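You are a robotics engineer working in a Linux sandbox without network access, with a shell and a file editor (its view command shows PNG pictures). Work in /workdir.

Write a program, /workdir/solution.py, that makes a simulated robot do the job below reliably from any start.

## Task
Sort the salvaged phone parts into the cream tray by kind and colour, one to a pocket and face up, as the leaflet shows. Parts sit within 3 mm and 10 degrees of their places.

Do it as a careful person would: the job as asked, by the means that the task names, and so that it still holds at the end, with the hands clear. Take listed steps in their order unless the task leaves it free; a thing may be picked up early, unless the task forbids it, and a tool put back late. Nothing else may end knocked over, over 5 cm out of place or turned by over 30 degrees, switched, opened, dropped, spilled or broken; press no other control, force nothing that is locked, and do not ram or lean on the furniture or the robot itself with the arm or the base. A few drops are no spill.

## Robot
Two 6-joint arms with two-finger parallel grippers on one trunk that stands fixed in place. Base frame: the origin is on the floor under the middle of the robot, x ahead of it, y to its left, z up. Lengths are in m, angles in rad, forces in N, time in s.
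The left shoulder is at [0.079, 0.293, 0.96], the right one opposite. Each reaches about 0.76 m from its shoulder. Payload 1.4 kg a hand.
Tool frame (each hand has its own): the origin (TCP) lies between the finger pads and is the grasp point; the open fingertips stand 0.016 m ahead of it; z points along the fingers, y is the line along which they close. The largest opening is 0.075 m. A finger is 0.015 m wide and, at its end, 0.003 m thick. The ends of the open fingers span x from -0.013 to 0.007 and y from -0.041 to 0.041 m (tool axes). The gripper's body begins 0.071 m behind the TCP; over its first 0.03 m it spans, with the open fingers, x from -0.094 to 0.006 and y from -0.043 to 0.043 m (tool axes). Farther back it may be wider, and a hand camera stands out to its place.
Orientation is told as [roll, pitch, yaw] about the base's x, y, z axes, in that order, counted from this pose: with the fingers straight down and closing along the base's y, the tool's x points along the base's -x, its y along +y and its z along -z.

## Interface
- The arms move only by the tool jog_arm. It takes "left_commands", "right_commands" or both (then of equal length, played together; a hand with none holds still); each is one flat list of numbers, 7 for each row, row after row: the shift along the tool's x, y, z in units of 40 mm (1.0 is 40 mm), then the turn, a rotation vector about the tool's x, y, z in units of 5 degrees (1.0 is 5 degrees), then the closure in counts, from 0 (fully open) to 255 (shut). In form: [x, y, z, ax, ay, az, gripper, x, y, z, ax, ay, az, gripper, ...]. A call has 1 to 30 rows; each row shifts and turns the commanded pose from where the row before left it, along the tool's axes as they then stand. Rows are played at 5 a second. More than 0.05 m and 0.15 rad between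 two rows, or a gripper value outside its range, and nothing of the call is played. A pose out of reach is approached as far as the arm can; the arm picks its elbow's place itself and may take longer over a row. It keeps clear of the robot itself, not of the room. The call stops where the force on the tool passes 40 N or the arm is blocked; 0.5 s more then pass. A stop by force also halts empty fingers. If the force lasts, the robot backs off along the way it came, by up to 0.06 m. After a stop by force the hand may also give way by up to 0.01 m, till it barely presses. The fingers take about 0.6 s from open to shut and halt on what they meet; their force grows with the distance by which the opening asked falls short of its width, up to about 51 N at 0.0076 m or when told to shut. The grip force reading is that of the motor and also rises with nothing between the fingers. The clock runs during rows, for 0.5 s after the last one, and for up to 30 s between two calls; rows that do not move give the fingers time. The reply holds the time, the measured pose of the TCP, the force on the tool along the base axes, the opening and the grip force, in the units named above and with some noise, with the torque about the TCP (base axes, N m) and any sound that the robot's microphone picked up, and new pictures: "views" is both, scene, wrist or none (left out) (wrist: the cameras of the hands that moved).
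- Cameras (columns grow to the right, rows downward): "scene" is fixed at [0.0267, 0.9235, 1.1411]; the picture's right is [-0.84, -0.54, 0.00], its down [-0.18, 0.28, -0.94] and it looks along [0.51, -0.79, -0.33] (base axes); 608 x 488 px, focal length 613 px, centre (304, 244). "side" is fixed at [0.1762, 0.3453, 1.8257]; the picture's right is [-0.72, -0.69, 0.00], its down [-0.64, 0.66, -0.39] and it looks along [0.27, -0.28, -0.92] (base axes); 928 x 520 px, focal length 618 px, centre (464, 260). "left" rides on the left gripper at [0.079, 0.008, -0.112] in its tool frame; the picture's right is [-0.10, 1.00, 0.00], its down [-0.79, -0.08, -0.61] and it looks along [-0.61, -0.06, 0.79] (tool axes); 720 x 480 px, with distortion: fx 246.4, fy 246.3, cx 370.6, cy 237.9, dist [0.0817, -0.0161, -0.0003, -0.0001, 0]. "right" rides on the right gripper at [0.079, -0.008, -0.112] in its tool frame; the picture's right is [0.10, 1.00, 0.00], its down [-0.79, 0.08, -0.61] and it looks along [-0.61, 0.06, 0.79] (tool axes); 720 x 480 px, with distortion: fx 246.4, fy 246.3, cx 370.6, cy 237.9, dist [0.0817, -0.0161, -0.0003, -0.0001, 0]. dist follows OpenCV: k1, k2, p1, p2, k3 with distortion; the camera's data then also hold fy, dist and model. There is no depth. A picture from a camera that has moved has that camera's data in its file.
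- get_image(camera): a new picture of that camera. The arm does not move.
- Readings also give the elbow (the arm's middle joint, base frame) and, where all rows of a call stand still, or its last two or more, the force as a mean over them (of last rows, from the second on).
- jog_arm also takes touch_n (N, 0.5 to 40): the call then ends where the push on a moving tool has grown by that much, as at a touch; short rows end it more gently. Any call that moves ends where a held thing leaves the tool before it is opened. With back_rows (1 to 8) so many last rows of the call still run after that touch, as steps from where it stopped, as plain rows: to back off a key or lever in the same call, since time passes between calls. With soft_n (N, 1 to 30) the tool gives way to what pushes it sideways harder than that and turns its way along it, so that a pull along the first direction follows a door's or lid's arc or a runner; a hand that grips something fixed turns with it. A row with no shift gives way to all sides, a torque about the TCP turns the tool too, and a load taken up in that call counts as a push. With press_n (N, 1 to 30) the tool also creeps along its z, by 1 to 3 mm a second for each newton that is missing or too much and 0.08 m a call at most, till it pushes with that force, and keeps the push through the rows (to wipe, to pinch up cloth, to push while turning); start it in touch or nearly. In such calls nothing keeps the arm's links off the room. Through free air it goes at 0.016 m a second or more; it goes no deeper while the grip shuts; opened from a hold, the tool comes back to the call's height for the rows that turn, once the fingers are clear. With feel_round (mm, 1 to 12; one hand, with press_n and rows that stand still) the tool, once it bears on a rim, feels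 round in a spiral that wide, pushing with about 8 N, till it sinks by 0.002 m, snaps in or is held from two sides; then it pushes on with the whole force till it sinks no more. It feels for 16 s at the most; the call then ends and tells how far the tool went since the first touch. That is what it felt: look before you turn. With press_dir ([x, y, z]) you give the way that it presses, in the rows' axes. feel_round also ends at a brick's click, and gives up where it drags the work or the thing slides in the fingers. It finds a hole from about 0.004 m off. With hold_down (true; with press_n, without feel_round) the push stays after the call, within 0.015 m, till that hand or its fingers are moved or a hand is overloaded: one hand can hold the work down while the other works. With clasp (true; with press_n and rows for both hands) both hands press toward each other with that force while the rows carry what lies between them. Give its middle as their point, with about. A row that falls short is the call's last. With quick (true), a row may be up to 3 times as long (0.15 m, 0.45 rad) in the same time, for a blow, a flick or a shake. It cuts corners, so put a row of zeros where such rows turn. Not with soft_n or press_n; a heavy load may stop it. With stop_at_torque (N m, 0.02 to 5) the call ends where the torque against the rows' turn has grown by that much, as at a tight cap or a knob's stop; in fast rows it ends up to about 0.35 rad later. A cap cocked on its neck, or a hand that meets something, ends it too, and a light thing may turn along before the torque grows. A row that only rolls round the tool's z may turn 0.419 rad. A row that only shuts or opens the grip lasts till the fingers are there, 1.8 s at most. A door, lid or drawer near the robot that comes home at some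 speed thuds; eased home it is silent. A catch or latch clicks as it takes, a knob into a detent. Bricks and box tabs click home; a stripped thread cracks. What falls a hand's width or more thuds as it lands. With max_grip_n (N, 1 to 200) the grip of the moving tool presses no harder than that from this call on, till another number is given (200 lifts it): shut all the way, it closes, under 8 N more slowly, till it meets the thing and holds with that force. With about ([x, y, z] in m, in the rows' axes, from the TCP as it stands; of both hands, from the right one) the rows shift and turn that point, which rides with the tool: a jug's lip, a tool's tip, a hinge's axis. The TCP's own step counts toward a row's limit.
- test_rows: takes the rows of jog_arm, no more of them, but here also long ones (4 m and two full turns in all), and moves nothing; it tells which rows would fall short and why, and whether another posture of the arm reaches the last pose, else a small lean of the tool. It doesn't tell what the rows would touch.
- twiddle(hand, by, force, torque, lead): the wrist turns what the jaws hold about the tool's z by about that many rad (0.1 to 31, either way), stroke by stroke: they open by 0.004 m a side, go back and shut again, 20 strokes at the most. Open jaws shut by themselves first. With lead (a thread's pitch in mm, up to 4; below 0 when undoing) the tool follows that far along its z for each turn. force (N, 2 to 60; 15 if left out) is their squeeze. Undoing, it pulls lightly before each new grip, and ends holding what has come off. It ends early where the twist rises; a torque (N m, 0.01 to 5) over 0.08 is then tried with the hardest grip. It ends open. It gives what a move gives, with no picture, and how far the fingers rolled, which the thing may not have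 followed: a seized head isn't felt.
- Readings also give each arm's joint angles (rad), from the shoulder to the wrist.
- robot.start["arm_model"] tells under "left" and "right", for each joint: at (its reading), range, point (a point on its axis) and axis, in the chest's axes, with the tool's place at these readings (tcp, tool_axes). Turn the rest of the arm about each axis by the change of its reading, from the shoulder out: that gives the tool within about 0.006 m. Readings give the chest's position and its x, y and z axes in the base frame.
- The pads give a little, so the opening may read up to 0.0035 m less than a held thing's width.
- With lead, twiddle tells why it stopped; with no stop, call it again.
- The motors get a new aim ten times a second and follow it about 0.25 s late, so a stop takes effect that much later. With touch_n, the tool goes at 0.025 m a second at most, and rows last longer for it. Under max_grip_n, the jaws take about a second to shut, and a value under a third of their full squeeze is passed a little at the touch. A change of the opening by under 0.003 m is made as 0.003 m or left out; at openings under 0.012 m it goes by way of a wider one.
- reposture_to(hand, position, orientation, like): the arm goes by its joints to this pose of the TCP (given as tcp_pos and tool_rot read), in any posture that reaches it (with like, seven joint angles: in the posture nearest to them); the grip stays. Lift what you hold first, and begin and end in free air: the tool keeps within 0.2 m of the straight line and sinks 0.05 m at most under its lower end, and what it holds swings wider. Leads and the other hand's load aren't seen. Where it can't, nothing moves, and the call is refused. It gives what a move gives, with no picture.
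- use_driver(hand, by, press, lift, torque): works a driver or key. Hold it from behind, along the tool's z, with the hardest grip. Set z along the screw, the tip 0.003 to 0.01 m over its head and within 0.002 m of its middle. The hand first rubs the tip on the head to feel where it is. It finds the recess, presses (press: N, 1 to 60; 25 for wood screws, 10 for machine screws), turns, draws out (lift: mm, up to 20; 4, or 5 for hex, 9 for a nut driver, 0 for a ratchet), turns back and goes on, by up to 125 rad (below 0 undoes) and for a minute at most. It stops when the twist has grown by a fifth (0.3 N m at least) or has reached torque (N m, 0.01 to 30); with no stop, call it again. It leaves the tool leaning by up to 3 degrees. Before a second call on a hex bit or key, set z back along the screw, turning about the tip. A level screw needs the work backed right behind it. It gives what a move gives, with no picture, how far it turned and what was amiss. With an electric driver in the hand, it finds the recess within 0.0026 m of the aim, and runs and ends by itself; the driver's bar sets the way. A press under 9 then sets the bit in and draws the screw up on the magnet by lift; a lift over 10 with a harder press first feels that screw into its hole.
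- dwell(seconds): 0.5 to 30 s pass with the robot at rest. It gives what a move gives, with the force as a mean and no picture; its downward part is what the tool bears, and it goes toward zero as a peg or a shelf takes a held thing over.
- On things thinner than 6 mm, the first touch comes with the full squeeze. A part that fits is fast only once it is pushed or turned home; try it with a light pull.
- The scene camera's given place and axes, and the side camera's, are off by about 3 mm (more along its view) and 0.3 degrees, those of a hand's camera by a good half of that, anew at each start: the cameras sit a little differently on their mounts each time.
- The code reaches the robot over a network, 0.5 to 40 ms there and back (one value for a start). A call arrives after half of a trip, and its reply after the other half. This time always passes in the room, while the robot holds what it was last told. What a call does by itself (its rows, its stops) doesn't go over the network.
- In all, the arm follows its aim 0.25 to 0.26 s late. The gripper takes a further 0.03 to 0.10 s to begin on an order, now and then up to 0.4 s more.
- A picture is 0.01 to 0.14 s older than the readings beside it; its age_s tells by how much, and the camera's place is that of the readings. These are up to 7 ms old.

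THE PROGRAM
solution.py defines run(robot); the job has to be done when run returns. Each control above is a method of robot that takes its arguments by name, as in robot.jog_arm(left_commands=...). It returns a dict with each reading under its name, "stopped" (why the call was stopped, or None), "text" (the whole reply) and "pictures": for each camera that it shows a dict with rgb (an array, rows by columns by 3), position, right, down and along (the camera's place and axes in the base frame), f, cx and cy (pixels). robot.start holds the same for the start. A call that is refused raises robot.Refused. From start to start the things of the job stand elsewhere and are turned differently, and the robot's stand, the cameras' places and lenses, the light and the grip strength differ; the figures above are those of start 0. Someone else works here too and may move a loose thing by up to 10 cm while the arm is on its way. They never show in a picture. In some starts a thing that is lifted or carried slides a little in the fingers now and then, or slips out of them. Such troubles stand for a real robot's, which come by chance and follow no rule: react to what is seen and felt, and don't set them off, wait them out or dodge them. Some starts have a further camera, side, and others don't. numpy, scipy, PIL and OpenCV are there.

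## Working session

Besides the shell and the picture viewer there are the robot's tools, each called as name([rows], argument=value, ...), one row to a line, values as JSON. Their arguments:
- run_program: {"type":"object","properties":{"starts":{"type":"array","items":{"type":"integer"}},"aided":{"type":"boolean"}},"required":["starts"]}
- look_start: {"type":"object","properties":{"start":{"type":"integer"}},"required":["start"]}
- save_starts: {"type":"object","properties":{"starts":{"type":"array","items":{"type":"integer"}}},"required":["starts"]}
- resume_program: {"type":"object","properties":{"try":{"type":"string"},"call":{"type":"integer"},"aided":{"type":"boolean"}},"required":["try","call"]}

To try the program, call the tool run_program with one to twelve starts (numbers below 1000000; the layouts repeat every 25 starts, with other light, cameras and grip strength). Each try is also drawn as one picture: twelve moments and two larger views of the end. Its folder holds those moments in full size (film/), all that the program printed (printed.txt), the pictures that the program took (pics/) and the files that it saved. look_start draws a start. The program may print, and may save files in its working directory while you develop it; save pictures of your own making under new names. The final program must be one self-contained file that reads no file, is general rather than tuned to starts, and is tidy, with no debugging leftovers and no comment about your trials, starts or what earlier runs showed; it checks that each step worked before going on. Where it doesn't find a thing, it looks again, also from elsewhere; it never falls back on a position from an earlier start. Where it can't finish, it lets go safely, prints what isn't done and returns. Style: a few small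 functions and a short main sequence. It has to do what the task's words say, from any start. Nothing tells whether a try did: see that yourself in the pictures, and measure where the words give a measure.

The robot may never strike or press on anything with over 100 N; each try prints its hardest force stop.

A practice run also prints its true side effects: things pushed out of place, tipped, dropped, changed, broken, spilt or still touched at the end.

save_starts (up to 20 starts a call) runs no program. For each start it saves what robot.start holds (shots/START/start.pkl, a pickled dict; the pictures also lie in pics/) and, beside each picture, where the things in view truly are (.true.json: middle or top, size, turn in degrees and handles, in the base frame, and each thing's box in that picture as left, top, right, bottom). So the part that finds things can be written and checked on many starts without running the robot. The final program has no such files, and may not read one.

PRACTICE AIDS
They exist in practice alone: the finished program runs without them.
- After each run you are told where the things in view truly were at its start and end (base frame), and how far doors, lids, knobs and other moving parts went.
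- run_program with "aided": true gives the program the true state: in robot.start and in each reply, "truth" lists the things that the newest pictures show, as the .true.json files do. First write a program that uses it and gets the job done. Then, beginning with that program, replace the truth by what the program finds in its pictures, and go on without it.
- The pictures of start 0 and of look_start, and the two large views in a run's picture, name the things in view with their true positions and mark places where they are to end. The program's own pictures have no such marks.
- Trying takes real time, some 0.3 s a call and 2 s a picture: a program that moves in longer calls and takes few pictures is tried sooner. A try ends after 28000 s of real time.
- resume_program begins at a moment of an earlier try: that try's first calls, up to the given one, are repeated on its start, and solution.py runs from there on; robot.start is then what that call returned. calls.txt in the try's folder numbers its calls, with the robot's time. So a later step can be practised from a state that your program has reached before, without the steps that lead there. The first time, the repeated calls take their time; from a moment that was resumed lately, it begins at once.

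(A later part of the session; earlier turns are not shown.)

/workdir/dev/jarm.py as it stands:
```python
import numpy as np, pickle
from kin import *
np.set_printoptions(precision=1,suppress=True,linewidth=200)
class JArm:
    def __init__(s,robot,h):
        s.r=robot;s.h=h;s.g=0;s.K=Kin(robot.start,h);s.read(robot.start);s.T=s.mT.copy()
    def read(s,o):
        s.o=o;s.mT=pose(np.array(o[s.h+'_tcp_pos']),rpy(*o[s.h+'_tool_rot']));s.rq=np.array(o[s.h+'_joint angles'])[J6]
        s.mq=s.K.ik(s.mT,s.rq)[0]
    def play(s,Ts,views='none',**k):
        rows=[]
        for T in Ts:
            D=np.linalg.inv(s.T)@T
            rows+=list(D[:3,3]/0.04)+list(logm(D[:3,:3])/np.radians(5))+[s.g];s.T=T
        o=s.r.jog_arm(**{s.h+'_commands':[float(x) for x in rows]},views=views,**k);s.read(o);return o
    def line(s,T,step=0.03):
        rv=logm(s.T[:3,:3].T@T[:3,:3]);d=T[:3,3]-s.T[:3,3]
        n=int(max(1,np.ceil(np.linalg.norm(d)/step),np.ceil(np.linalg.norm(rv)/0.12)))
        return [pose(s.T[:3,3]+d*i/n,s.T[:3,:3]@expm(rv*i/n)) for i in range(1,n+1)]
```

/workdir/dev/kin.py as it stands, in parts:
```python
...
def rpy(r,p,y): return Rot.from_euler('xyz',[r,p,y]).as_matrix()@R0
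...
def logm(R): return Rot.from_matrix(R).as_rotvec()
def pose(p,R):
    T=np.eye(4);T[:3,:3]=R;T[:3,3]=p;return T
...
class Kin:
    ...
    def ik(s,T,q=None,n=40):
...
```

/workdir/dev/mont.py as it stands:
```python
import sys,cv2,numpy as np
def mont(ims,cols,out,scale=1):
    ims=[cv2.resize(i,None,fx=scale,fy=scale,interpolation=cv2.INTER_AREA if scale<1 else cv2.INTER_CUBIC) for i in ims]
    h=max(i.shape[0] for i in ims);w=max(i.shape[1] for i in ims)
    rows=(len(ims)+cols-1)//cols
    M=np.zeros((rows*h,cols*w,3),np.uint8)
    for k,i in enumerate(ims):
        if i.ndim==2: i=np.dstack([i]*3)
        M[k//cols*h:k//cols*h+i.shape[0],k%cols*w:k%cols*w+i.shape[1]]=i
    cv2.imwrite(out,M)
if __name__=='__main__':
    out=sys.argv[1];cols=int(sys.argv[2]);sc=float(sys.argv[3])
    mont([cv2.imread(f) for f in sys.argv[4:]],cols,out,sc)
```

```bash
cd /workdir; cut -c1-140 runs/008_start2/printed.txt | head -70
```

```text
mode 0
4 [-7.4  3.6 -8.1 -0.2 -9.1 -8.6] [-8.5  2.3 -5.8 -0.1 -8.9 -9.7] [2.5 2.1 0.5]
8 [ -8.4   7.6  -7.1  -8.2 -11.1 -11.6] [ -7.4   7.4  -4.7  -8.2 -10.8 -11.4] [ 2.9  1.1 -1.8]
12 [ -6.4  13.6 -13.1  -1.2 -10.1  -8.6] [ -7.3  13.3 -10.9  -2.5 -11.   -9.1] [ 2.7  0.9 -3. ]
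16 [-5.4 19.6 -6.1 -7.2 -7.1 -5.6] [-6.2 19.5 -6.9 -8.2 -8.5 -5.9] [ 1.6  1.2 -6.6]
20 [ -6.4  23.6 -12.1  -3.2  -9.1  -9.6] [ -5.9  24.  -11.8  -4.3  -8.3  -9.3] [ 1.7  1.1 -7.5]
24 [-4.4 17.6 -3.1 -9.2 -6.1 -7.6] [-4.5 17.8 -2.  -9.1 -6.7 -6.6] [ 0.3  1.2 -7. ]
25 [-5.4 19.1 -4.6 -5.7 -4.1 -9.1] [-5.1 19.3 -3.1 -7.2 -4.1 -8.1] [ 0.3  2.  -7.4]
26 [-6.4 20.6 -6.1 -3.2 -5.1 -8.6] [-6.5 20.  -4.6 -2.4 -5.1 -8.2] [-0.2  2.8 -7.5]
27 [ -6.4  18.1  -3.6  -4.7  -6.1 -10.1] [-6.1 18.3 -3.6 -4.8 -4.8 -8.6] [ 0.2  2.5 -7. ]
28 [-7.4 18.6 -3.1 -1.2 -7.1 -4.6] [-6.2 19.3 -2.3 -1.1 -6.8 -3.5] [-1.3  2.6 -7.9]
29 [-4.4 20.1 -8.6  1.3 -4.1 -6.1] [-5.1 20.1 -9.3  1.9 -4.1 -6.1] [ 0.2  2.  -6.5]
30 [-5.4 19.6 -6.1 -6.2 -5.1 -7.6] [-5.1 18.1 -5.2 -5.7 -4.1 -7.2] [ 0.8  1.7 -6.4]
31 [-6.4 21.1 -7.6 -5.7 -6.1 -9.1] [-6.4 20.  -7.2 -5.5 -6.6 -7.9] [ 1.2  1.8 -6.7]
32 [-7.4 19.6 -8.1 -5.2 -7.1 -8.6] [-7.3 20.  -7.4 -6.4 -7.  -7.3] [ 1.7  1.9 -6.6]
33 [ -6.4  17.1  -9.6  -3.7  -3.1 -10.1] [-7.  16.2 -6.4 -5.5 -3.7 -9.5] [ 1.9  2.4 -5.2]
34 [ -7.4  18.6  -5.1  -5.2  -6.1 -11.6] [ -8.1  18.2  -5.3  -5.6  -4.9 -11.4] [ 1.4  3.  -6.4]
35 [ -8.4  17.1   0.4  -7.7  -7.1 -11.1] [ -7.8  16.3   1.5  -9.1  -6.7 -11.2] [-0.   3.2 -7.2]
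36 [ -8.4  18.6  -3.1  -4.2  -8.1 -12.6] [ -9.1  18.   -2.1  -3.1  -7.7 -14. ] [-0.2  3.8 -7.2]
37 [-9.4 20.1 -4.6  3.3 -7.1 -7.1] [-9.  19.4 -4.2  1.2 -7.9 -7.1] [-0.7  3.7 -7.4]
38 [-4.4 19.6 -8.1 -2.2 -1.1 -5.6] [-4.3 19.7 -6.2 -3.2 -2.2 -5.7] [ 0.4  1.8 -6.8]
39 [-4.4 21.1 -7.6 -3.7 -2.1 -5.1] [-5.2 20.8 -7.6 -3.3 -3.6 -4.2] [ 0.8  1.7 -6.9]
40 [-6.4 20.6 -7.1 -5.2 -5.1 -6.6] [-6.8 20.1 -6.8 -4.9 -4.7 -6.2] [ 1.2  2.2 -6.8]
41 [ -6.4  22.1 -10.6  -4.7  -6.1  -8.1] [-7.6 21.1 -9.  -5.3 -5.7 -7.5] [ 1.9  2.1 -6.7]
42 [-7.4 20.6 -7.1 -6.2 -7.1 -7.6] [-6.7 20.2 -5.5 -6.5 -5.5 -7.7] [ 1.   2.2 -7.1]
43 [-8.4 13.1 -1.6 -5.7 -8.1 -9.1] [-7.2 14.8 -2.  -6.  -6.3 -8.8] [ 0.6  2.5 -5.7]
mode 1
4 [ 1.6 -3.4 -1.1 -7.2  2.9 -3.6] [ 1.5 -3.5  1.  -8.   3.6 -3.5] [ 1.9 -0.8  1.8]
8 [-1.4  2.6 -8.1 -1.2 -1.1 -5.6] [-1.1  2.8 -7.8 -1.4  0.2 -4.7] [ 2.7 -0.4  0.9]
12 [ -5.4   8.6   0.9 -10.2  -5.1  -6.6] [-4.4  8.1  2.7 -9.8 -3.  -4.3] [ 0.6  1.6 -3.9]
16 [-2.4 14.6 -3.1 -7.2 -4.1 -3.6] [-2.7 13.6 -1.5 -9.2 -4.3 -2.9] [ 0.6  0.5 -5.3]
20 [-4.4 18.6 -7.1 -1.2 -4.1 -4.6] [-3.5 18.  -5.5 -2.1 -2.8 -3.8] [-0.   1.4 -6.5]
24 [ -6.4  15.6  -4.1  -9.2  -8.1 -10.6] [ -7.8  15.9  -1.6 -10.7  -8.8 -10.2] [ 1.3  2.2 -6.2]
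25 [-5.4 17.1 -4.6  1.3 -2.1 -3.1] [-5.2 16.9 -4.5  1.  -1.9 -2.9] [-0.5  2.6 -6.3]
26 [-6.4 16.6 -7.1 -0.2 -3.1 -8.6] [-6.7 17.8 -6.5 -0.5 -5.2 -8.7] [ 0.4  2.6 -6.1]
27 [ -4.4  18.1  -7.6  -2.7  -4.1 -10.1] [ -5.6  16.3  -3.6  -5.3  -5.4 -10.5] [ 0.5  2.1 -6.1]
28 [-5.4 16.6 -7.1 -4.2 -5.1 -9.6] [ -5.4  15.2  -4.5  -6.6  -5.8 -10.1] [ 1.2  1.5 -5.3]
29 [-6.4 16.1 -1.6 -7.7 -6.1 -8.1] [-7.1 14.9  0.5 -8.4 -7.1 -7. ] [ 0.2  2.5 -6.4]
30 [-7.4 16.6 -5.1 -4.2 -7.1 -9.6] [-7.3 16.6 -3.9 -4.7 -7.4 -9.2] [ 0.6  2.4 -6.1]
31 [ -8.4  16.1  -6.6  -3.7  -8.1 -11.1] [ -7.9  16.8  -6.9  -3.5  -8.3 -10.4] [ 1.3  2.3 -5.5]
32 [-5.4 19.6 -4.1 -5.2 -6.1 -6.6] [-5.1 17.9 -3.5 -5.3 -5.6 -5.8] [ 0.2  1.7 -6.7]
33 [-6.4 19.1 -5.6 -4.7 -7.1 -8.1] [-6.3 18.5 -5.2 -5.7 -6.7 -7.5] [ 0.9  1.9 -6.5]
34 [-6.4 20.6 -7.1 -6.2 -8.1 -8.6] [-6.6 19.9 -7.  -6.7 -7.4 -8.3] [ 1.5  1.6 -6.7]
35 [ -7.4  20.1  -6.6  -6.7  -9.1 -10.1] [-7.4 19.2 -5.7 -7.  -6.9 -9.3] [ 1.4  2.2 -6.7]
36 [-2.4 21.6 -8.1 -4.2 -1.1 -0.6] [-2.9 20.2 -7.5 -4.1 -0.8 -2.1] [ 0.8  1.  -6.7]
37 [-3.4 20.1 -8.6 -5.7 -2.1 -7.1] [-3.9 20.9 -7.8 -4.2 -2.3 -8.1] [ 0.9  1.5 -6.9]
38 [-4.4 21.6 -8.1 -5.2 -5.1 -8.6] [-4.7 21.7 -8.7 -4.1 -5.3 -7.3] [ 1.   1.2 -7. ]
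39 [-5.4 23.1 -9.6 -3.7 -6.1 -3.1] [-5.  22.4 -8.8 -3.4 -5.5 -3. ] [ 0.8  1.2 -7.3]
40 [ -6.4  24.6 -11.1   1.8  -7.1  -8.6] [ -5.7  23.9 -11.2   2.6  -6.4  -7. ] [ 0.1  1.9 -7.6]
41 [ -7.4  20.1  -8.6  -4.7  -8.1 -10.1] [ -7.4  18.6  -7.   -6.1  -8.3 -10.4] [ 1.6  1.8 -6.1]
42 [-3.4 20.6 -9.1 -6.2 -2.1 -0.6] [-4.3 20.1 -8.2 -7.  -1.5 -2.2] [ 1.9  1.1 -6.3]
43 [-6.4 22.1 -8.6 -7.7 -3.1 -8.1] [-5.9 21.  -8.9 -8.4 -3.3 -7.9] [ 2.4  1.5 -6.5]
mode 2
4 [  1.6   1.6 -15.1  10.8   4.9  -1.6] [  0.4   0.3 -12.2   9.2   4.1  -1.4] [ 2.1 -0.3  2.8]
8 [ -1.4   7.6 -21.1   4.8   0.9  -7.6] [ -1.3   6.7 -19.4   4.4   1.1  -7.1] [ 4.7 -0.9  2. ]
12 [-3.4 11.6 -9.1 -0.2 -3.1 -6.6] [-3.3 12.5 -9.3  0.5 -2.  -6.6] [ 1.5  0.9 -3.1]
16 [ -7.4  17.6 -12.1  -4.2  -7.1  -7.6] [-6.4 17.6 -9.  -5.7 -6.6 -8.2] [ 2.2  1.5 -5.3]
20 [ -6.4  21.6 -12.1  -3.2  -4.1  -6.6] [ -5.5  21.2 -11.6  -3.   -3.8  -5.3] [ 2.   1.4 -6.3]
24 [-6.4 19.6 -6.1 -9.2 -8.1 -8.6] [-7.6 20.  -4.2 -9.6 -7.7 -9.7] [ 1.3  2.3 -7.4]
25 [ -7.4  17.1  -4.6 -10.7  -9.1 -10.1] [ -8.2  18.6  -5.5  -8.4  -8.5 -10.7] [ 1.7  2.2 -6.5]
26 [-6.4 18.6 -6.1 -7.2 -5.1 -6.6] [-5.9 17.4 -2.6 -9.5 -5.1 -7. ] [ 1.   1.9 -6.6]
27 [-6.4 18.1 -7.6 -8.7 -6.1 -8.1] [ -6.7  18.9  -4.5 -10.5  -6.   -8.3] [ 1.7  1.9 -6.8]
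28 [ -7.4  19.6  -9.1 -10.2  -7.1  -9.6] [ -7.6  20.1  -5.4 -12.2  -7.   -9.7] [ 2.3  1.9 -7. ]
29 [ -8.4  20.1  -6.6 -11.7  -8.1 -11.1] [ -8.7  19.3  -5.6 -11.8  -8.4 -11.2] [ 2.5  2.2 -6.6]
30 [-5.4 19.6 -6.1  6.8 -4.1 -5.6] [-6.4 21.2 -7.8  6.7 -2.9 -4.6] [-1.2  3.4 -7.5]
31 [-6.4 21.1 -7.6  5.3 -5.1 -7.1] [-7.8 21.  -7.8  3.6 -5.4 -6.8] [-0.4  3.4 -7.3]
32 [-7.4 22.6 -9.1  3.8 -6.1 -8.6] [-8.7 21.1 -7.6  1.8 -6.4 -8.2] [ 0.1  3.5 -7.3]
33 [ -8.4  19.1  -7.6   2.3  -7.1 -10.1] [-8.5 18.  -4.7 -0.8 -5.3 -8.7] [ 0.2  3.6 -6.6]
34 [-7.4 18.6 -9.1  0.8 -8.1 -9.6] [ -7.8  18.   -7.2  -1.5  -7.8 -10.8] [ 0.9  2.5 -6. ]
35 [ -7.4  17.1  -3.6  -0.7  -9.1 -11.1] [ -8.1  16.4  -2.8  -2.5  -8.9 -11.2] [-0.1  3.  -6.4]
```

```bash
cd /workdir; cat > solution.py <<'E'
import sys; sys.path.insert(0,'/workdir/dev')
from jarm import *
def run(robot):
    L=JArm(robot,'left');R=JArm(robot,'right')
    R.play(R.line(pose([0.3,-0.45,0.95],rpy(0,0,0))))
    fk=L.K.fk;rng=np.random.default_rng(0);log=[]
    DB=np.array([5,17,9,10,6,9])*1e-3
    for p,t in[([0.5,0.12,0.78],0.3),([0.66,0.35,0.78],0.65),([0.35,0.3,0.78],0.0)]:
        T0=pose(p,rpy(0,-t,0));L.play(L.line(T0));q0=L.K.ik(T0,L.rq)[0]
        for mode,(ext,n) in enumerate([(0.012,1),(0.012,3),(0.025,2)]):
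            E=[];P=[]
            for i in range(8):
                q=q0+rng.normal(size=6)*0.004;s=np.array([1,1,-1,1,1,1])*(1 if mode<3 else -1)
                b=q-s*(2*DB+ext)
                L.play([fk((b+q)/2),fk(b),fk(b),fk(b)]+[fk(b+(q-b)*(k+1)/n) for k in range(n)]+[fk(q)]*2)
                E.append(L.rq-q);P.append((L.mT-fk(q))[:3,3])
            print('A',p,ext,n,np.mean(E,0)*1e3,np.std(E,0)*1e3,np.mean(P,0)*1e3,np.std(P,0)*1e3)
        for i in range(60):
            d=rng.choice([-1,1],6)*(DB+rng.uniform(-0.002,0.016,6));q=L.rq.copy();c=q+d
            if np.abs(q-q0).max()>0.03: L.play(L.line(T0));continue
            m=fk(c);h=L.line(m,0.04);L.play(h+[m]);log.append((p,q,c,L.rq.copy()))
    pickle.dump(log,open('log.pkl','wb'))
E
```

```text
(no output)
```

run_program(starts=[2])

```text
start 2: the program ran to its end; ended at 319 s after 256 calls; force stops 0; side effects: none; picture: runs/009_start2/film.png
truly, at the start (base frame, m): charge port board middle [0.53, -0.329, 0.732], turned 84.0 degrees; charge port board middle [0.595, -0.323, 0.732], turned -101.0 degrees; charge port board middle [0.532, 0.406, 0.732], turned 99.0 degrees; charge port board middle [0.595, 0.404, 0.732], turned 100.0 degrees; charge port board middle [0.534, 0.314, 0.732], turned -85.0 degrees; charge port board middle [0.409, 0.408, 0.732], turned -97.0 degrees; dual sim holder middle [0.459, -0.243, 0.731], turned -87.0 degrees; dual sim holder middle [0.526, -0.237, 0.731], turned 96.0 degrees; dual sim holder middle [0.469, -0.336, 0.731], turned 93.0 degrees; dual sim holder middle [0.351, 0.409, 0.731], turned -112.0 degrees; dual sim holder middle [0.588, -0.231, 0.731], turned -95.0 degrees; dual sim holder middle [0.59, 0.312, 0.731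], turned 74.0 degrees; camera bezel middle [0.342, -0.254, 0.731], turned -103.0 degrees; camera module middle [0.458, 0.478, 0.724], turned 172.0 degrees; camera bezel middle [0.345, -0.346, 0.731], turned -73.0 degrees; camera module middle [0.388, -0.396, 0.726], turned 177.0 degrees
truly, at the end (base frame, m): charge port board middle [0.53, -0.329, 0.732], turned 84.0 degrees; charge port board middle [0.595, -0.323, 0.732], turned -101.0 degrees; charge port board middle [0.532, 0.406, 0.732], turned 99.0 degrees; charge port board middle [0.595, 0.404, 0.732], turned 100.0 degrees; charge port board middle [0.534, 0.314, 0.732], turned -85.0 degrees; charge port board middle [0.409, 0.408, 0.732], turned -97.0 degrees; dual sim holder middle [0.459, -0.243, 0.731], turned -87.0 degrees; dual sim holder middle [0.526, -0.237, 0.731], turned 96.0 degrees; dual sim holder middle [0.469, -0.336, 0.731], turned 93.0 degrees; dual sim holder middle [0.351, 0.409, 0.731], turned -112.0 degrees; dual sim holder middle [0.588, -0.231, 0.731], turned -95.0 degrees; dual sim holder middle [0.59, 0.312, 0.731], turned 74.0 degrees; camera bezel middle [0.342, -0.254, 0.731], turned -103.0 degrees; camera module middle [0.458, 0.478, 0.724], turned 172.0 degrees; camera bezel middle [0.345, -0.346, 0.731], turned -73.0 degrees; camera module middle [0.388, -0.396, 0.726], turned 177.0 degrees
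A [0.5, 0.12, 0.78] 0.012 1 [ -6.8 -17.   14.  -10.1  -4.7  -6.1] [2.1 3.2 5.8 3.4 1.7 2.1] [1.2 2.5 4.3] [0.9 0.9 0.9]
A [0.5, 0.12, 0.78] 0.012 3 [ -5.7 -15.7  11.6  -8.2  -5.7  -7.4] [1.3 4.2 5.6 3.2 1.1 1.2] [1. 2. 4.] [0.7 0.7 0.9]
A [0.5, 0.12, 0.78] 0.025 2 [ -6.9 -15.8  11.8  -9.5  -5.6  -9.2] [1.1 2.5 7.2 5.6 2.  1.5] [1.6 2.5 4.2] [1.2 0.4 1.3]
A [0.66, 0.35, 0.78] 0.012 1 [ -9.  -12.3   0.8   1.   -4.2  -6.9] [1.7 2.3 8.  4.3 1.9 2.7] [1.  5.5 6.6] [1.8 1.  1.7]
A [0.66, 0.35, 0.78] 0.012 3 [ -7.6 -16.9   7.2  -4.8  -8.4  -9. ] [1.4 2.4 6.8 4.9 1.4 2.5] [1.3 4.2 7.7] [1.  0.5 1.4]
A [0.66, 0.35, 0.78] 0.025 2 [ -8.  -21.7  14.2 -10.4  -6.7  -8.1] [1.3 4.4 6.8 3.7 2.9 1.6] [1.2 4.4 8.6] [1.1 0.7 1.5]
A [0.35, 0.3, 0.78] 0.012 1 [-10.3 -14.2  11.   -5.8  -3.9  -9.6] [1.8 1.8 2.  2.2 1.2 3.8] [-0.7  2.7  1.9] [0.7 0.5 0.5]
A [0.35, 0.3, 0.78] 0.012 3 [-10.3 -14.8  10.6  -6.2  -7.   -9.9] [2.  3.7 3.6 2.8 2.1 2.7] [-0.5  2.3  2. ] [0.5 0.5 0.5]
A [0.35, 0.3, 0.78] 0.025 2 [-10.4 -14.3   9.3  -4.5  -8.1 -11.1] [1.9 2.7 3.7 4.  1.4 2.1] [-0.5  2.3  2.2] [0.3 0.5 0.4]
```

```bash
cd /workdir/dev; cat > a3.py <<'E'
import pickle,numpy as np,cv2
log=pickle.load(open('/workdir/runs/009_start2/log.pkl','rb'))
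im=np.full((800,1200,3),255,np.uint8)
for j in range(6):
    ox,oy=j%3*400+200,j//3*400+200
    for g in range(-30,31,10):
        cv2.line(im,(ox+g*5,oy-190),(ox+g*5,oy+190),(220,220,220) if g else (0,0,0));cv2.line(im,(ox-190,oy+g*5),(ox+190,oy+g*5),(220,220,220) if g else (0,0,0))
    for p,q,c,r in log:
        col={0.5:(255,0,0),0.66:(0,0,255),0.35:(0,160,0)}[p[0]]
        cv2.circle(im,(int(ox+(c-q)[j]*5e3),int(oy-(r-q)[j]*5e3)),3,col,-1)
cv2.imwrite('m1.png',im)
E
python a3.py
```

```text
(no output)
```

View /workdir/dev/m1.png

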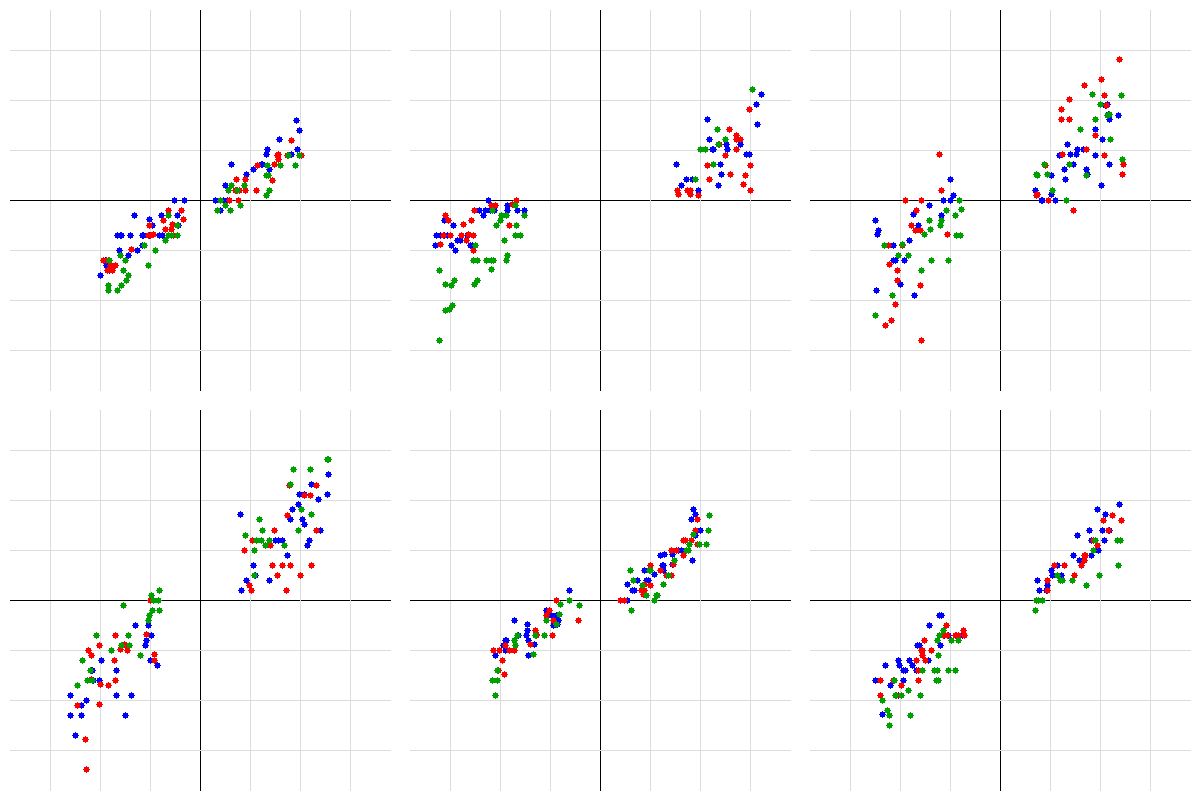

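```bash
cd /workdir; cat > solution.py <<'E'
import sys; sys.path.insert(0,'/workdir/dev')
from jarm import *
UP=np.array([6,15,8,5,6,7])*1e-3;DN=np.array([6,21,9,7,7,6])*1e-3
def step(L,T,mode):
    F,J=L.K.fk(L.mq,True);e=np.r_[(T-L.mT)[:3,3],logm(T[:3,:3]@L.mT[:3,:3].T)]
    if mode==0: d=np.linalg.solve(J,e)
    else:
        w=1/np.array([3e-4]*3+[8e-3]*3);n=np.array([1,1,1,1,1,1]) if mode==1 else np.array([3,1,3,0.5,0.5,0.5])
        d=np.linalg.solve(J.T@(w[:,None]**2*J)+np.diag((n/0.008)**2),J.T@(w*w*e))
    s=np.tanh(d/0.001);c=L.mq+d+(UP-DN)/2+s*(UP+DN)/2
    m=L.K.fk(c);L.play(L.line(m,0.03)+[m]*1)
def run(robot):
    L=JArm(robot,'left');R=JArm(robot,'right')
    R.play(R.line(pose([0.3,-0.45,0.95],rpy(0,0,0))))
    fk=L.K.fk;rng=np.random.default_rng(0);log=[]
    for p,t in[([0.5,0.12,0.78],0.3),([0.66,0.35,0.78],0.65),([0.35,0.3,0.78],0.0)]:
        T0=pose(p,rpy(0,-t,0));L.play(L.line(T0))
        for mode in range(3):
            E=[]
            for i in range(8):
                T=T0.copy();T[:3,3]+=rng.normal(size=3)*0.005+[0,0,0.01*(i%2)];E.append([])
                for k in range(6):
                    step(L,T,mode);E[-1].append(np.r_[(L.mT-T)[:3,3],np.linalg.norm(logm(T[:3,:3]@L.mT[:3,:3].T))])
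            E=np.array(E)*1e3;print(p,mode,'rms',np.sqrt((E**2).mean(0)).round(1).tolist(),'hit',((np.hypot(E[...,0],E[...,1])<0.6)&(abs(E[...,2])<0.7)).mean(0).round(1).tolist())
E
```

```text
(no output)
```

run_program(starts=[2])

```text
start 2: the program ran to its end; ended at 410 s after 436 calls; force stops 0; side effects: none; picture: runs/010_start2/film.png
truly, at the start (base frame, m): charge port board middle [0.53, -0.329, 0.732], turned 84.0 degrees; charge port board middle [0.595, -0.323, 0.732], turned -101.0 degrees; charge port board middle [0.532, 0.406, 0.732], turned 99.0 degrees; charge port board middle [0.595, 0.404, 0.732], turned 100.0 degrees; charge port board middle [0.534, 0.314, 0.732], turned -85.0 degrees; charge port board middle [0.409, 0.408, 0.732], turned -97.0 degrees; dual sim holder middle [0.459, -0.243, 0.731], turned -87.0 degrees; dual sim holder middle [0.526, -0.237, 0.731], turned 96.0 degrees; dual sim holder middle [0.469, -0.336, 0.731], turned 93.0 degrees; dual sim holder middle [0.351, 0.409, 0.731], turned -112.0 degrees; dual sim holder middle [0.588, -0.231, 0.731], turned -95.0 degrees; dual sim holder middle [0.59, 0.312, 0.731], turned 74.0 degrees; camera bezel middle [0.342, -0.254, 0.731], turned -103.0 degrees; camera module middle [0.458, 0.478, 0.724], turned 172.0 degrees; camera bezel middle [0.345, -0.346, 0.731], turned -73.0 degrees; camera module middle [0.388, -0.396, 0.726], turned 177.0 degrees
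truly, at the end (base frame, m): charge port board middle [0.53, -0.329, 0.732], turned 84.0 degrees; charge port board middle [0.595, -0.323, 0.732], turned -101.0 degrees; charge port board middle [0.532, 0.406, 0.732], turned 99.0 degrees; charge port board middle [0.595, 0.404, 0.732], turned 100.0 degrees; charge port board middle [0.534, 0.314, 0.732], turned -85.0 degrees; charge port board middle [0.409, 0.408, 0.732], turned -97.0 degrees; dual sim holder middle [0.459, -0.243, 0.731], turned -87.0 degrees; dual sim holder middle [0.526, -0.237, 0.731], turned 96.0 degrees; dual sim holder middle [0.469, -0.336, 0.731], turned 93.0 degrees; dual sim holder middle [0.351, 0.409, 0.731], turned -112.0 degrees; dual sim holder middle [0.588, -0.231, 0.731], turned -95.0 degrees; dual sim holder middle [0.59, 0.312, 0.731], turned 74.0 degrees; camera bezel middle [0.342, -0.254, 0.731], turned -103.0 degrees; camera module middle [0.458, 0.478, 0.724], turned 172.0 degrees; camera bezel middle [0.345, -0.346, 0.731], turned -73.0 degrees; camera module middle [0.388, -0.396, 0.726], turned 177.0 degrees
[0.5, 0.12, 0.78] 0 rms [[0.9, 0.8, 1.3, 4.7], [1.3, 1.3, 1.8, 7.7], [0.6, 0.9, 1.0, 4.2], [0.8, 1.2, 0.9, 4.3], [1.4, 0.7, 0.6, 5.6], [0.7, 1.1, 0.9, 5.0]] hit [0.1, 0.0, 0.4, 0.1, 0.1, 0.1]
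[0.5, 0.12, 0.78] 1 rms [[1.2, 1.0, 1.8, 19.2], [1.6, 1.0, 1.6, 18.2], [1.2, 0.5, 0.9, 14.0], [1.1, 1.1, 0.8, 13.3], [1.1, 1.4, 1.2, 13.3], [0.8, 1.5, 0.7, 12.7]] hit [0.0, 0.1, 0.1, 0.2, 0.0, 0.1]
[0.5, 0.12, 0.78] 2 rms [[0.9, 0.9, 1.1, 36.4], [1.2, 0.6, 0.8, 32.2], [0.8, 0.8, 0.7, 25.1], [0.7, 0.7, 0.7, 27.8], [0.8, 0.7, 0.8, 28.2], [0.8, 0.5, 0.7, 26.6]] hit [0.1, 0.2, 0.4, 0.2, 0.4, 0.4]
[0.66, 0.35, 0.78] 0 rms [[2.2, 1.5, 2.5, 6.9], [1.2, 1.3, 0.9, 3.7], [1.0, 1.5, 0.9, 4.4], [1.3, 1.2, 1.1, 5.7], [1.1, 1.3, 1.2, 4.7], [1.0, 1.6, 0.9, 5.1]] hit [0.1, 0.1, 0.0, 0.2, 0.0, 0.0]
[0.66, 0.35, 0.78] 1 rms [[1.7, 0.7, 2.0, 24.8], [1.5, 1.0, 1.5, 20.4], [1.3, 0.8, 1.5, 20.3], [0.8, 1.4, 1.1, 20.7], [0.4, 0.6, 1.0, 20.1], [0.6, 1.3, 0.8, 17.4]] hit [0.0, 0.0, 0.1, 0.1, 0.2, 0.2]
[0.66, 0.35, 0.78] 2 rms [[1.3, 1.3, 3.6, 33.3], [1.1, 0.9, 1.6, 31.4], [1.2, 1.2, 1.6, 31.0], [0.8, 1.1, 0.8, 27.5], [0.4, 0.9, 0.5, 27.7], [1.1, 1.5, 1.2, 28.8]] hit [0.0, 0.0, 0.1, 0.0, 0.2, 0.0]
[0.35, 0.3, 0.78] 0 rms [[0.9, 0.9, 1.3, 5.9], [0.8, 1.0, 1.0, 4.4], [1.1, 0.8, 1.7, 7.1], [1.2, 1.0, 0.9, 7.2], [1.3, 0.7, 1.1, 6.6], [0.7, 1.0, 0.7, 4.4]] hit [0.0, 0.0, 0.2, 0.0, 0.0, 0.1]
[0.35, 0.3, 0.78] 1 rms [[2.7, 0.8, 1.8, 22.6], [1.9, 0.8, 1.8, 9.9], [0.9, 0.7, 1.2, 7.9], [1.0, 0.8, 0.5, 7.7], [1.0, 0.7, 0.7, 7.4], [1.1, 0.7, 1.6, 6.4]] hit [0.0, 0.1, 0.1, 0.4, 0.0, 0.0]
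[0.35, 0.3, 0.78] 2 rms [[1.9, 0.3, 1.5, 38.6], [1.0, 0.3, 1.4, 30.0], [1.8, 0.4, 1.6, 25.5], [1.3, 0.3, 1.0, 20.7], [1.0, 0.4, 0.9, 18.8], [1.1, 0.4, 1.1, 15.9]] hit [0.1, 0.1, 0.1, 0.1, 0.0, 0.0]
```

```bash
cd /workdir; cat > solution.py <<'E'
import sys; sys.path.insert(0,'/workdir/dev')
from jarm import *
def run(robot):
    L=JArm(robot,'left');R=JArm(robot,'right')
    R.play(R.line(pose([0.3,-0.45,0.95],rpy(0,0,0))))
    fk=L.K.fk
    DB=np.array([5,17,9,10,6,9])*1e-3
    T0=pose([0.5,0.12,0.78],rpy(0,-0.3,0));L.play(L.line(T0));q0=L.K.ik(T0,L.rq)[0];s=np.array([1,1,-1,1,1,1])
    def show(tag,q): print(tag,(L.rq-q)*1e3,(L.mT-fk(q))[:3,3]*1e3)
    for n in(2,12):
      for i in range(6):
        q=q0;b=q-s*(2*DB+0.02)
        L.play([fk((b+q)/2),fk(b),fk(b),fk(b)]+[fk(b+(q-b)*(k+1)/n) for k in range(n)]+[fk(q)]*2);show(f'same{n}',q)
      for i in range(3):
        L.play([fk(q)]*30);show('hold',q)
    for i in range(14):
        q=q0+i*0.0005*s;b=q-s*(2*DB+0.02);n=2
        L.play([fk((b+q)/2),fk(b),fk(b),fk(b)]+[fk(b+(q-b)*(k+1)/n) for k in range(n)]+[fk(q)]*2);show('ramp',q)
    for i in range(8):
        q=q0+i*0.0005*s
        L.play([fk(q+s*DB*a) for a in(-2,-2,1.7,1.7,-1.5,-1.5,1.3,1.3,-1.1,-1.1,1,1,-.9,-.9,.8,.8,0)]);show('dither',q)
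E
```

```text
(no output)
```

run_program(starts=[2])

```text
start 2: the program ran to its end; ended at 142 s after 42 calls; force stops 0; side effects: none; picture: runs/011_start2/film.png
truly, at the start (base frame, m): charge port board middle [0.53, -0.329, 0.732], turned 84.0 degrees; charge port board middle [0.595, -0.323, 0.732], turned -101.0 degrees; charge port board middle [0.532, 0.406, 0.732], turned 99.0 degrees; charge port board middle [0.595, 0.404, 0.732], turned 100.0 degrees; charge port board middle [0.534, 0.314, 0.732], turned -85.0 degrees; charge port board middle [0.409, 0.408, 0.732], turned -97.0 degrees; dual sim holder middle [0.459, -0.243, 0.731], turned -87.0 degrees; dual sim holder middle [0.526, -0.237, 0.731], turned 96.0 degrees; dual sim holder middle [0.469, -0.336, 0.731], turned 93.0 degrees; dual sim holder middle [0.351, 0.409, 0.731], turned -112.0 degrees; dual sim holder middle [0.588, -0.231, 0.731], turned -95.0 degrees; dual sim holder middle [0.59, 0.312, 0.731], turned 74.0 degrees; camera bezel middle [0.342, -0.254, 0.731], turned -103.0 degrees; camera module middle [0.458, 0.478, 0.724], turned 172.0 degrees; camera bezel middle [0.345, -0.346, 0.731], turned -73.0 degrees; camera module middle [0.388, -0.396, 0.726], turned 177.0 degrees
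truly, at the end (base frame, m): charge port board middle [0.53, -0.329, 0.732], turned 84.0 degrees; charge port board middle [0.595, -0.323, 0.732], turned -101.0 degrees; charge port board middle [0.532, 0.406, 0.732], turned 99.0 degrees; charge port board middle [0.595, 0.404, 0.732], turned 100.0 degrees; charge port board middle [0.534, 0.314, 0.732], turned -85.0 degrees; charge port board middle [0.409, 0.408, 0.732], turned -97.0 degrees; dual sim holder middle [0.459, -0.243, 0.731], turned -87.0 degrees; dual sim holder middle [0.526, -0.237, 0.731], turned 96.0 degrees; dual sim holder middle [0.469, -0.336, 0.731], turned 93.0 degrees; dual sim holder middle [0.351, 0.409, 0.731], turned -112.0 degrees; dual sim holder middle [0.588, -0.231, 0.731], turned -95.0 degrees; dual sim holder middle [0.59, 0.312, 0.731], turned 74.0 degrees; camera bezel middle [0.342, -0.254, 0.731], turned -103.0 degrees; camera module middle [0.458, 0.478, 0.724], turned 172.0 degrees; camera bezel middle [0.345, -0.346, 0.731], turned -73.0 degrees; camera module middle [0.388, -0.396, 0.726], turned 177.0 degrees
same2 [ -4.8 -15.6   8.4  -8.3  -2.5  -6.2] [2.2 1.4 4.9]
same2 [ -4.8 -17.6  17.4 -14.3  -5.5  -6.2] [0.9 1.4 3.5]
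same2 [ -6.8 -20.6  19.4 -17.3  -7.5  -8.2] [1.5 1.9 4.6]
same2 [  0.2 -15.6  14.4  -7.3  -5.5  -3.2] [-0.8 -0.5  3.5]
same2 [ -2.8 -17.6  14.4 -10.3  -7.5  -8.2] [0.9 0.4 4.1]
same2 [ -7.8 -18.6  12.4 -10.3  -3.5  -4.2] [2.  2.6 5.2]
hold [ -6.8 -17.6  12.4 -10.3  -3.5  -3.2] [1.8 1.9 5.2]
hold [ -4.8 -17.6  10.4  -8.3  -3.5  -3.2] [1.8 1.5 5.1]
hold [ -4.8 -15.6  10.4  -8.3  -2.5  -3.2] [1.9 1.3 4.8]
same12 [ -4.8 -11.6   8.4  -5.3  -5.5  -4.2] [0.4 1.8 2.9]
same12 [ -4.8 -13.6  14.4 -10.3  -5.5  -3.2] [0.6 1.7 3. ]
same12 [-9.8 -8.6  8.4 -7.3 -8.5 -8.2] [1.1 3.1 1.6]
same12 [ -9.8 -13.6  17.4 -15.3  -7.5 -13.2] [1.  4.1 2.1]
same12 [ -9.8 -13.6  17.4 -15.3  -7.5 -11.2] [1.1 3.5 2. ]
same12 [ -9.8 -17.6  21.4 -19.3  -8.5 -10.2] [1.6 3.9 2.8]
hold [ -9.8 -17.6  19.4 -19.3  -8.5 -10.2] [1.6 3.5 2.6]
hold [ -9.8 -15.6  19.4 -19.3  -8.5 -10.2] [1.5 2.9 2.7]
hold [ -7.8 -15.6  19.4 -19.3  -8.5 -10.2] [1.4 2.7 2.5]
ramp [-11.8 -17.6  15.4 -17.3  -2.5 -13.2] [3.6 5.2 3.8]
ramp [-10.3 -18.1  19.9 -21.8  -1.  -11.7] [2.8 4.2 3.3]
ramp [-10.8 -24.6  30.4 -22.3  -4.5 -14.2] [0.8 5.2 4. ]
ramp [ -8.3 -15.1  11.9 -16.8  -4.  -11.7] [3.  2.5 3.9]
ramp [-13.8 -13.6  12.4 -17.3  -7.5 -12.2] [3.8 4.8 3.4]
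ramp [-14.3 -14.1  12.9 -16.8 -10.  -12.7] [3.8 5.1 3.8]
ramp [ -7.8 -13.6  13.4 -17.3   0.5  -9.2] [2.5 3.5 2.6]
ramp [-10.3 -19.1  24.9 -24.8  -4.  -11.7] [2.2 4.3 3.4]
ramp [ -8.8 -12.6  12.4 -18.3  -2.5  -8.2] [3.1 3.1 3. ]
ramp [-11.3  -9.1   9.9 -12.8  -7.  -10.7] [2.4 3.5 1.9]
ramp [ -9.8 -13.6  17.4 -20.3  -0.5 -13.2] [2.8 3.7 2.5]
ramp [-10.3  -9.1   8.9 -15.8  -2.   -9.7] [3.9 4.  2.1]
ramp [ -8.8 -17.6  21.4 -21.3  -2.5 -12.2] [1.8 3.6 3. ]
ramp [ -9.3 -17.1  11.9 -16.8  -5.  -12.7] [3.8 3.5 4.7]
dither [-2.8  5.4  3.4 -8.3  4.5 -4.2] [ 0.5  2.8 -3.5]
dither [ -3.3   1.9   3.9 -10.8   4.   -3.7] [ 1.6  2.2 -1.9]
dither [-3.8  6.4 -3.6 -2.3  2.5 -4.2] [ 2.   1.9 -1.7]
dither [ -6.3   1.9   8.9 -11.8   2.   -4.7] [ 0.3  3.4 -3.2]
dither [ -4.8   8.4   0.4 -10.3   1.5  -3.2] [ 1.5  2.  -3.8]
dither [-5.3  4.9  7.9 -7.8  4.  -1.7] [-0.1  3.9 -3.3]
dither [-3.8  6.4 -1.6 -4.3  1.5 -4.2] [ 1.4  1.9 -2.2]
dither [-4.3  6.9  3.9 -8.8  1.  -2.7] [-0.1  3.1 -4.8]
```

```bash
cd /workdir/dev; df -h /workdir | tail -1; cat > a4.py <<'E'
import pickle,numpy as np,cv2
from mont import mont
st,LOG=pickle.load(open('/workdir/runs/006_start2/log.pkl','rb'))
for i,l in enumerate(LOG):
    if l['tag'] in('grip','fing'): print(i,l['tag'],l['h'],l['p'],l['o'][l['h']+'_grip_width'],list(l['o']['pictures']))
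G=[l for l in LOG if l['tag']=='grip' and l['h']=='left']
ims=[np.clip((l['o']['pictures']['left']['rgb'][130:400,220:520,::-1]/255.)**0.55*255,0,255).astype(np.uint8) for l in(G[0],G[2])]
mont(ims,2,'m1.png',3)
F=[l for l in LOG if l['tag']=='fing']
mont([p['rgb'][...,::-1] for l in F for p in l['o']['pictures'].values()][:6],3,'m2.png',0.8)
E
python a4.py
```

```text
/dev/vda        252G  2.3G   79G   3% /
48 grip left [0.4  0.12 0.8 ] 0.0751 ['left']
49 grip left [0.4  0.12 0.8 ] 0.06 ['left']
50 grip left [0.4  0.12 0.8 ] 0.0461 ['left']
51 grip left [0.4  0.12 0.8 ] 0.0371 ['left']
52 grip left [0.4  0.12 0.8 ] 0.0281 ['left']
53 grip left [0.4  0.12 0.8 ] 0.0191 ['left']
54 grip left [0.4  0.12 0.8 ] 0.0099 ['left']
55 grip left [0.4  0.12 0.8 ] 0.0 ['left']
56 grip left [0.4  0.12 0.8 ] 0.0748 ['left']
81 grip right [ 0.4  -0.04  0.8 ] 0.0751 ['right']
82 grip right [ 0.4  -0.04  0.8 ] 0.06 ['right']
83 grip right [ 0.4  -0.04  0.8 ] 0.0461 ['right']
84 grip right [ 0.4  -0.04  0.8 ] 0.0371 ['right']
85 grip right [ 0.4  -0.04  0.8 ] 0.0281 ['right']
86 grip right [ 0.4  -0.04  0.8 ] 0.0191 ['right']
87 grip right [ 0.4  -0.04  0.8 ] 0.0099 ['right']
88 grip right [ 0.4  -0.04  0.8 ] 0.0 ['right']
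89 grip right [ 0.4  -0.04  0.8 ] 0.0751 ['right']
91 fing left [0.36 0.16 0.88] 0.0748 ['left']
92 fing left [0.4  0.1  0.85] 0.0748 ['left']
93 fing left [0.4  0.1  0.82] 0.0748 ['left']
94 fing left [0.42 0.08 0.81] 0.0748 ['left']
```

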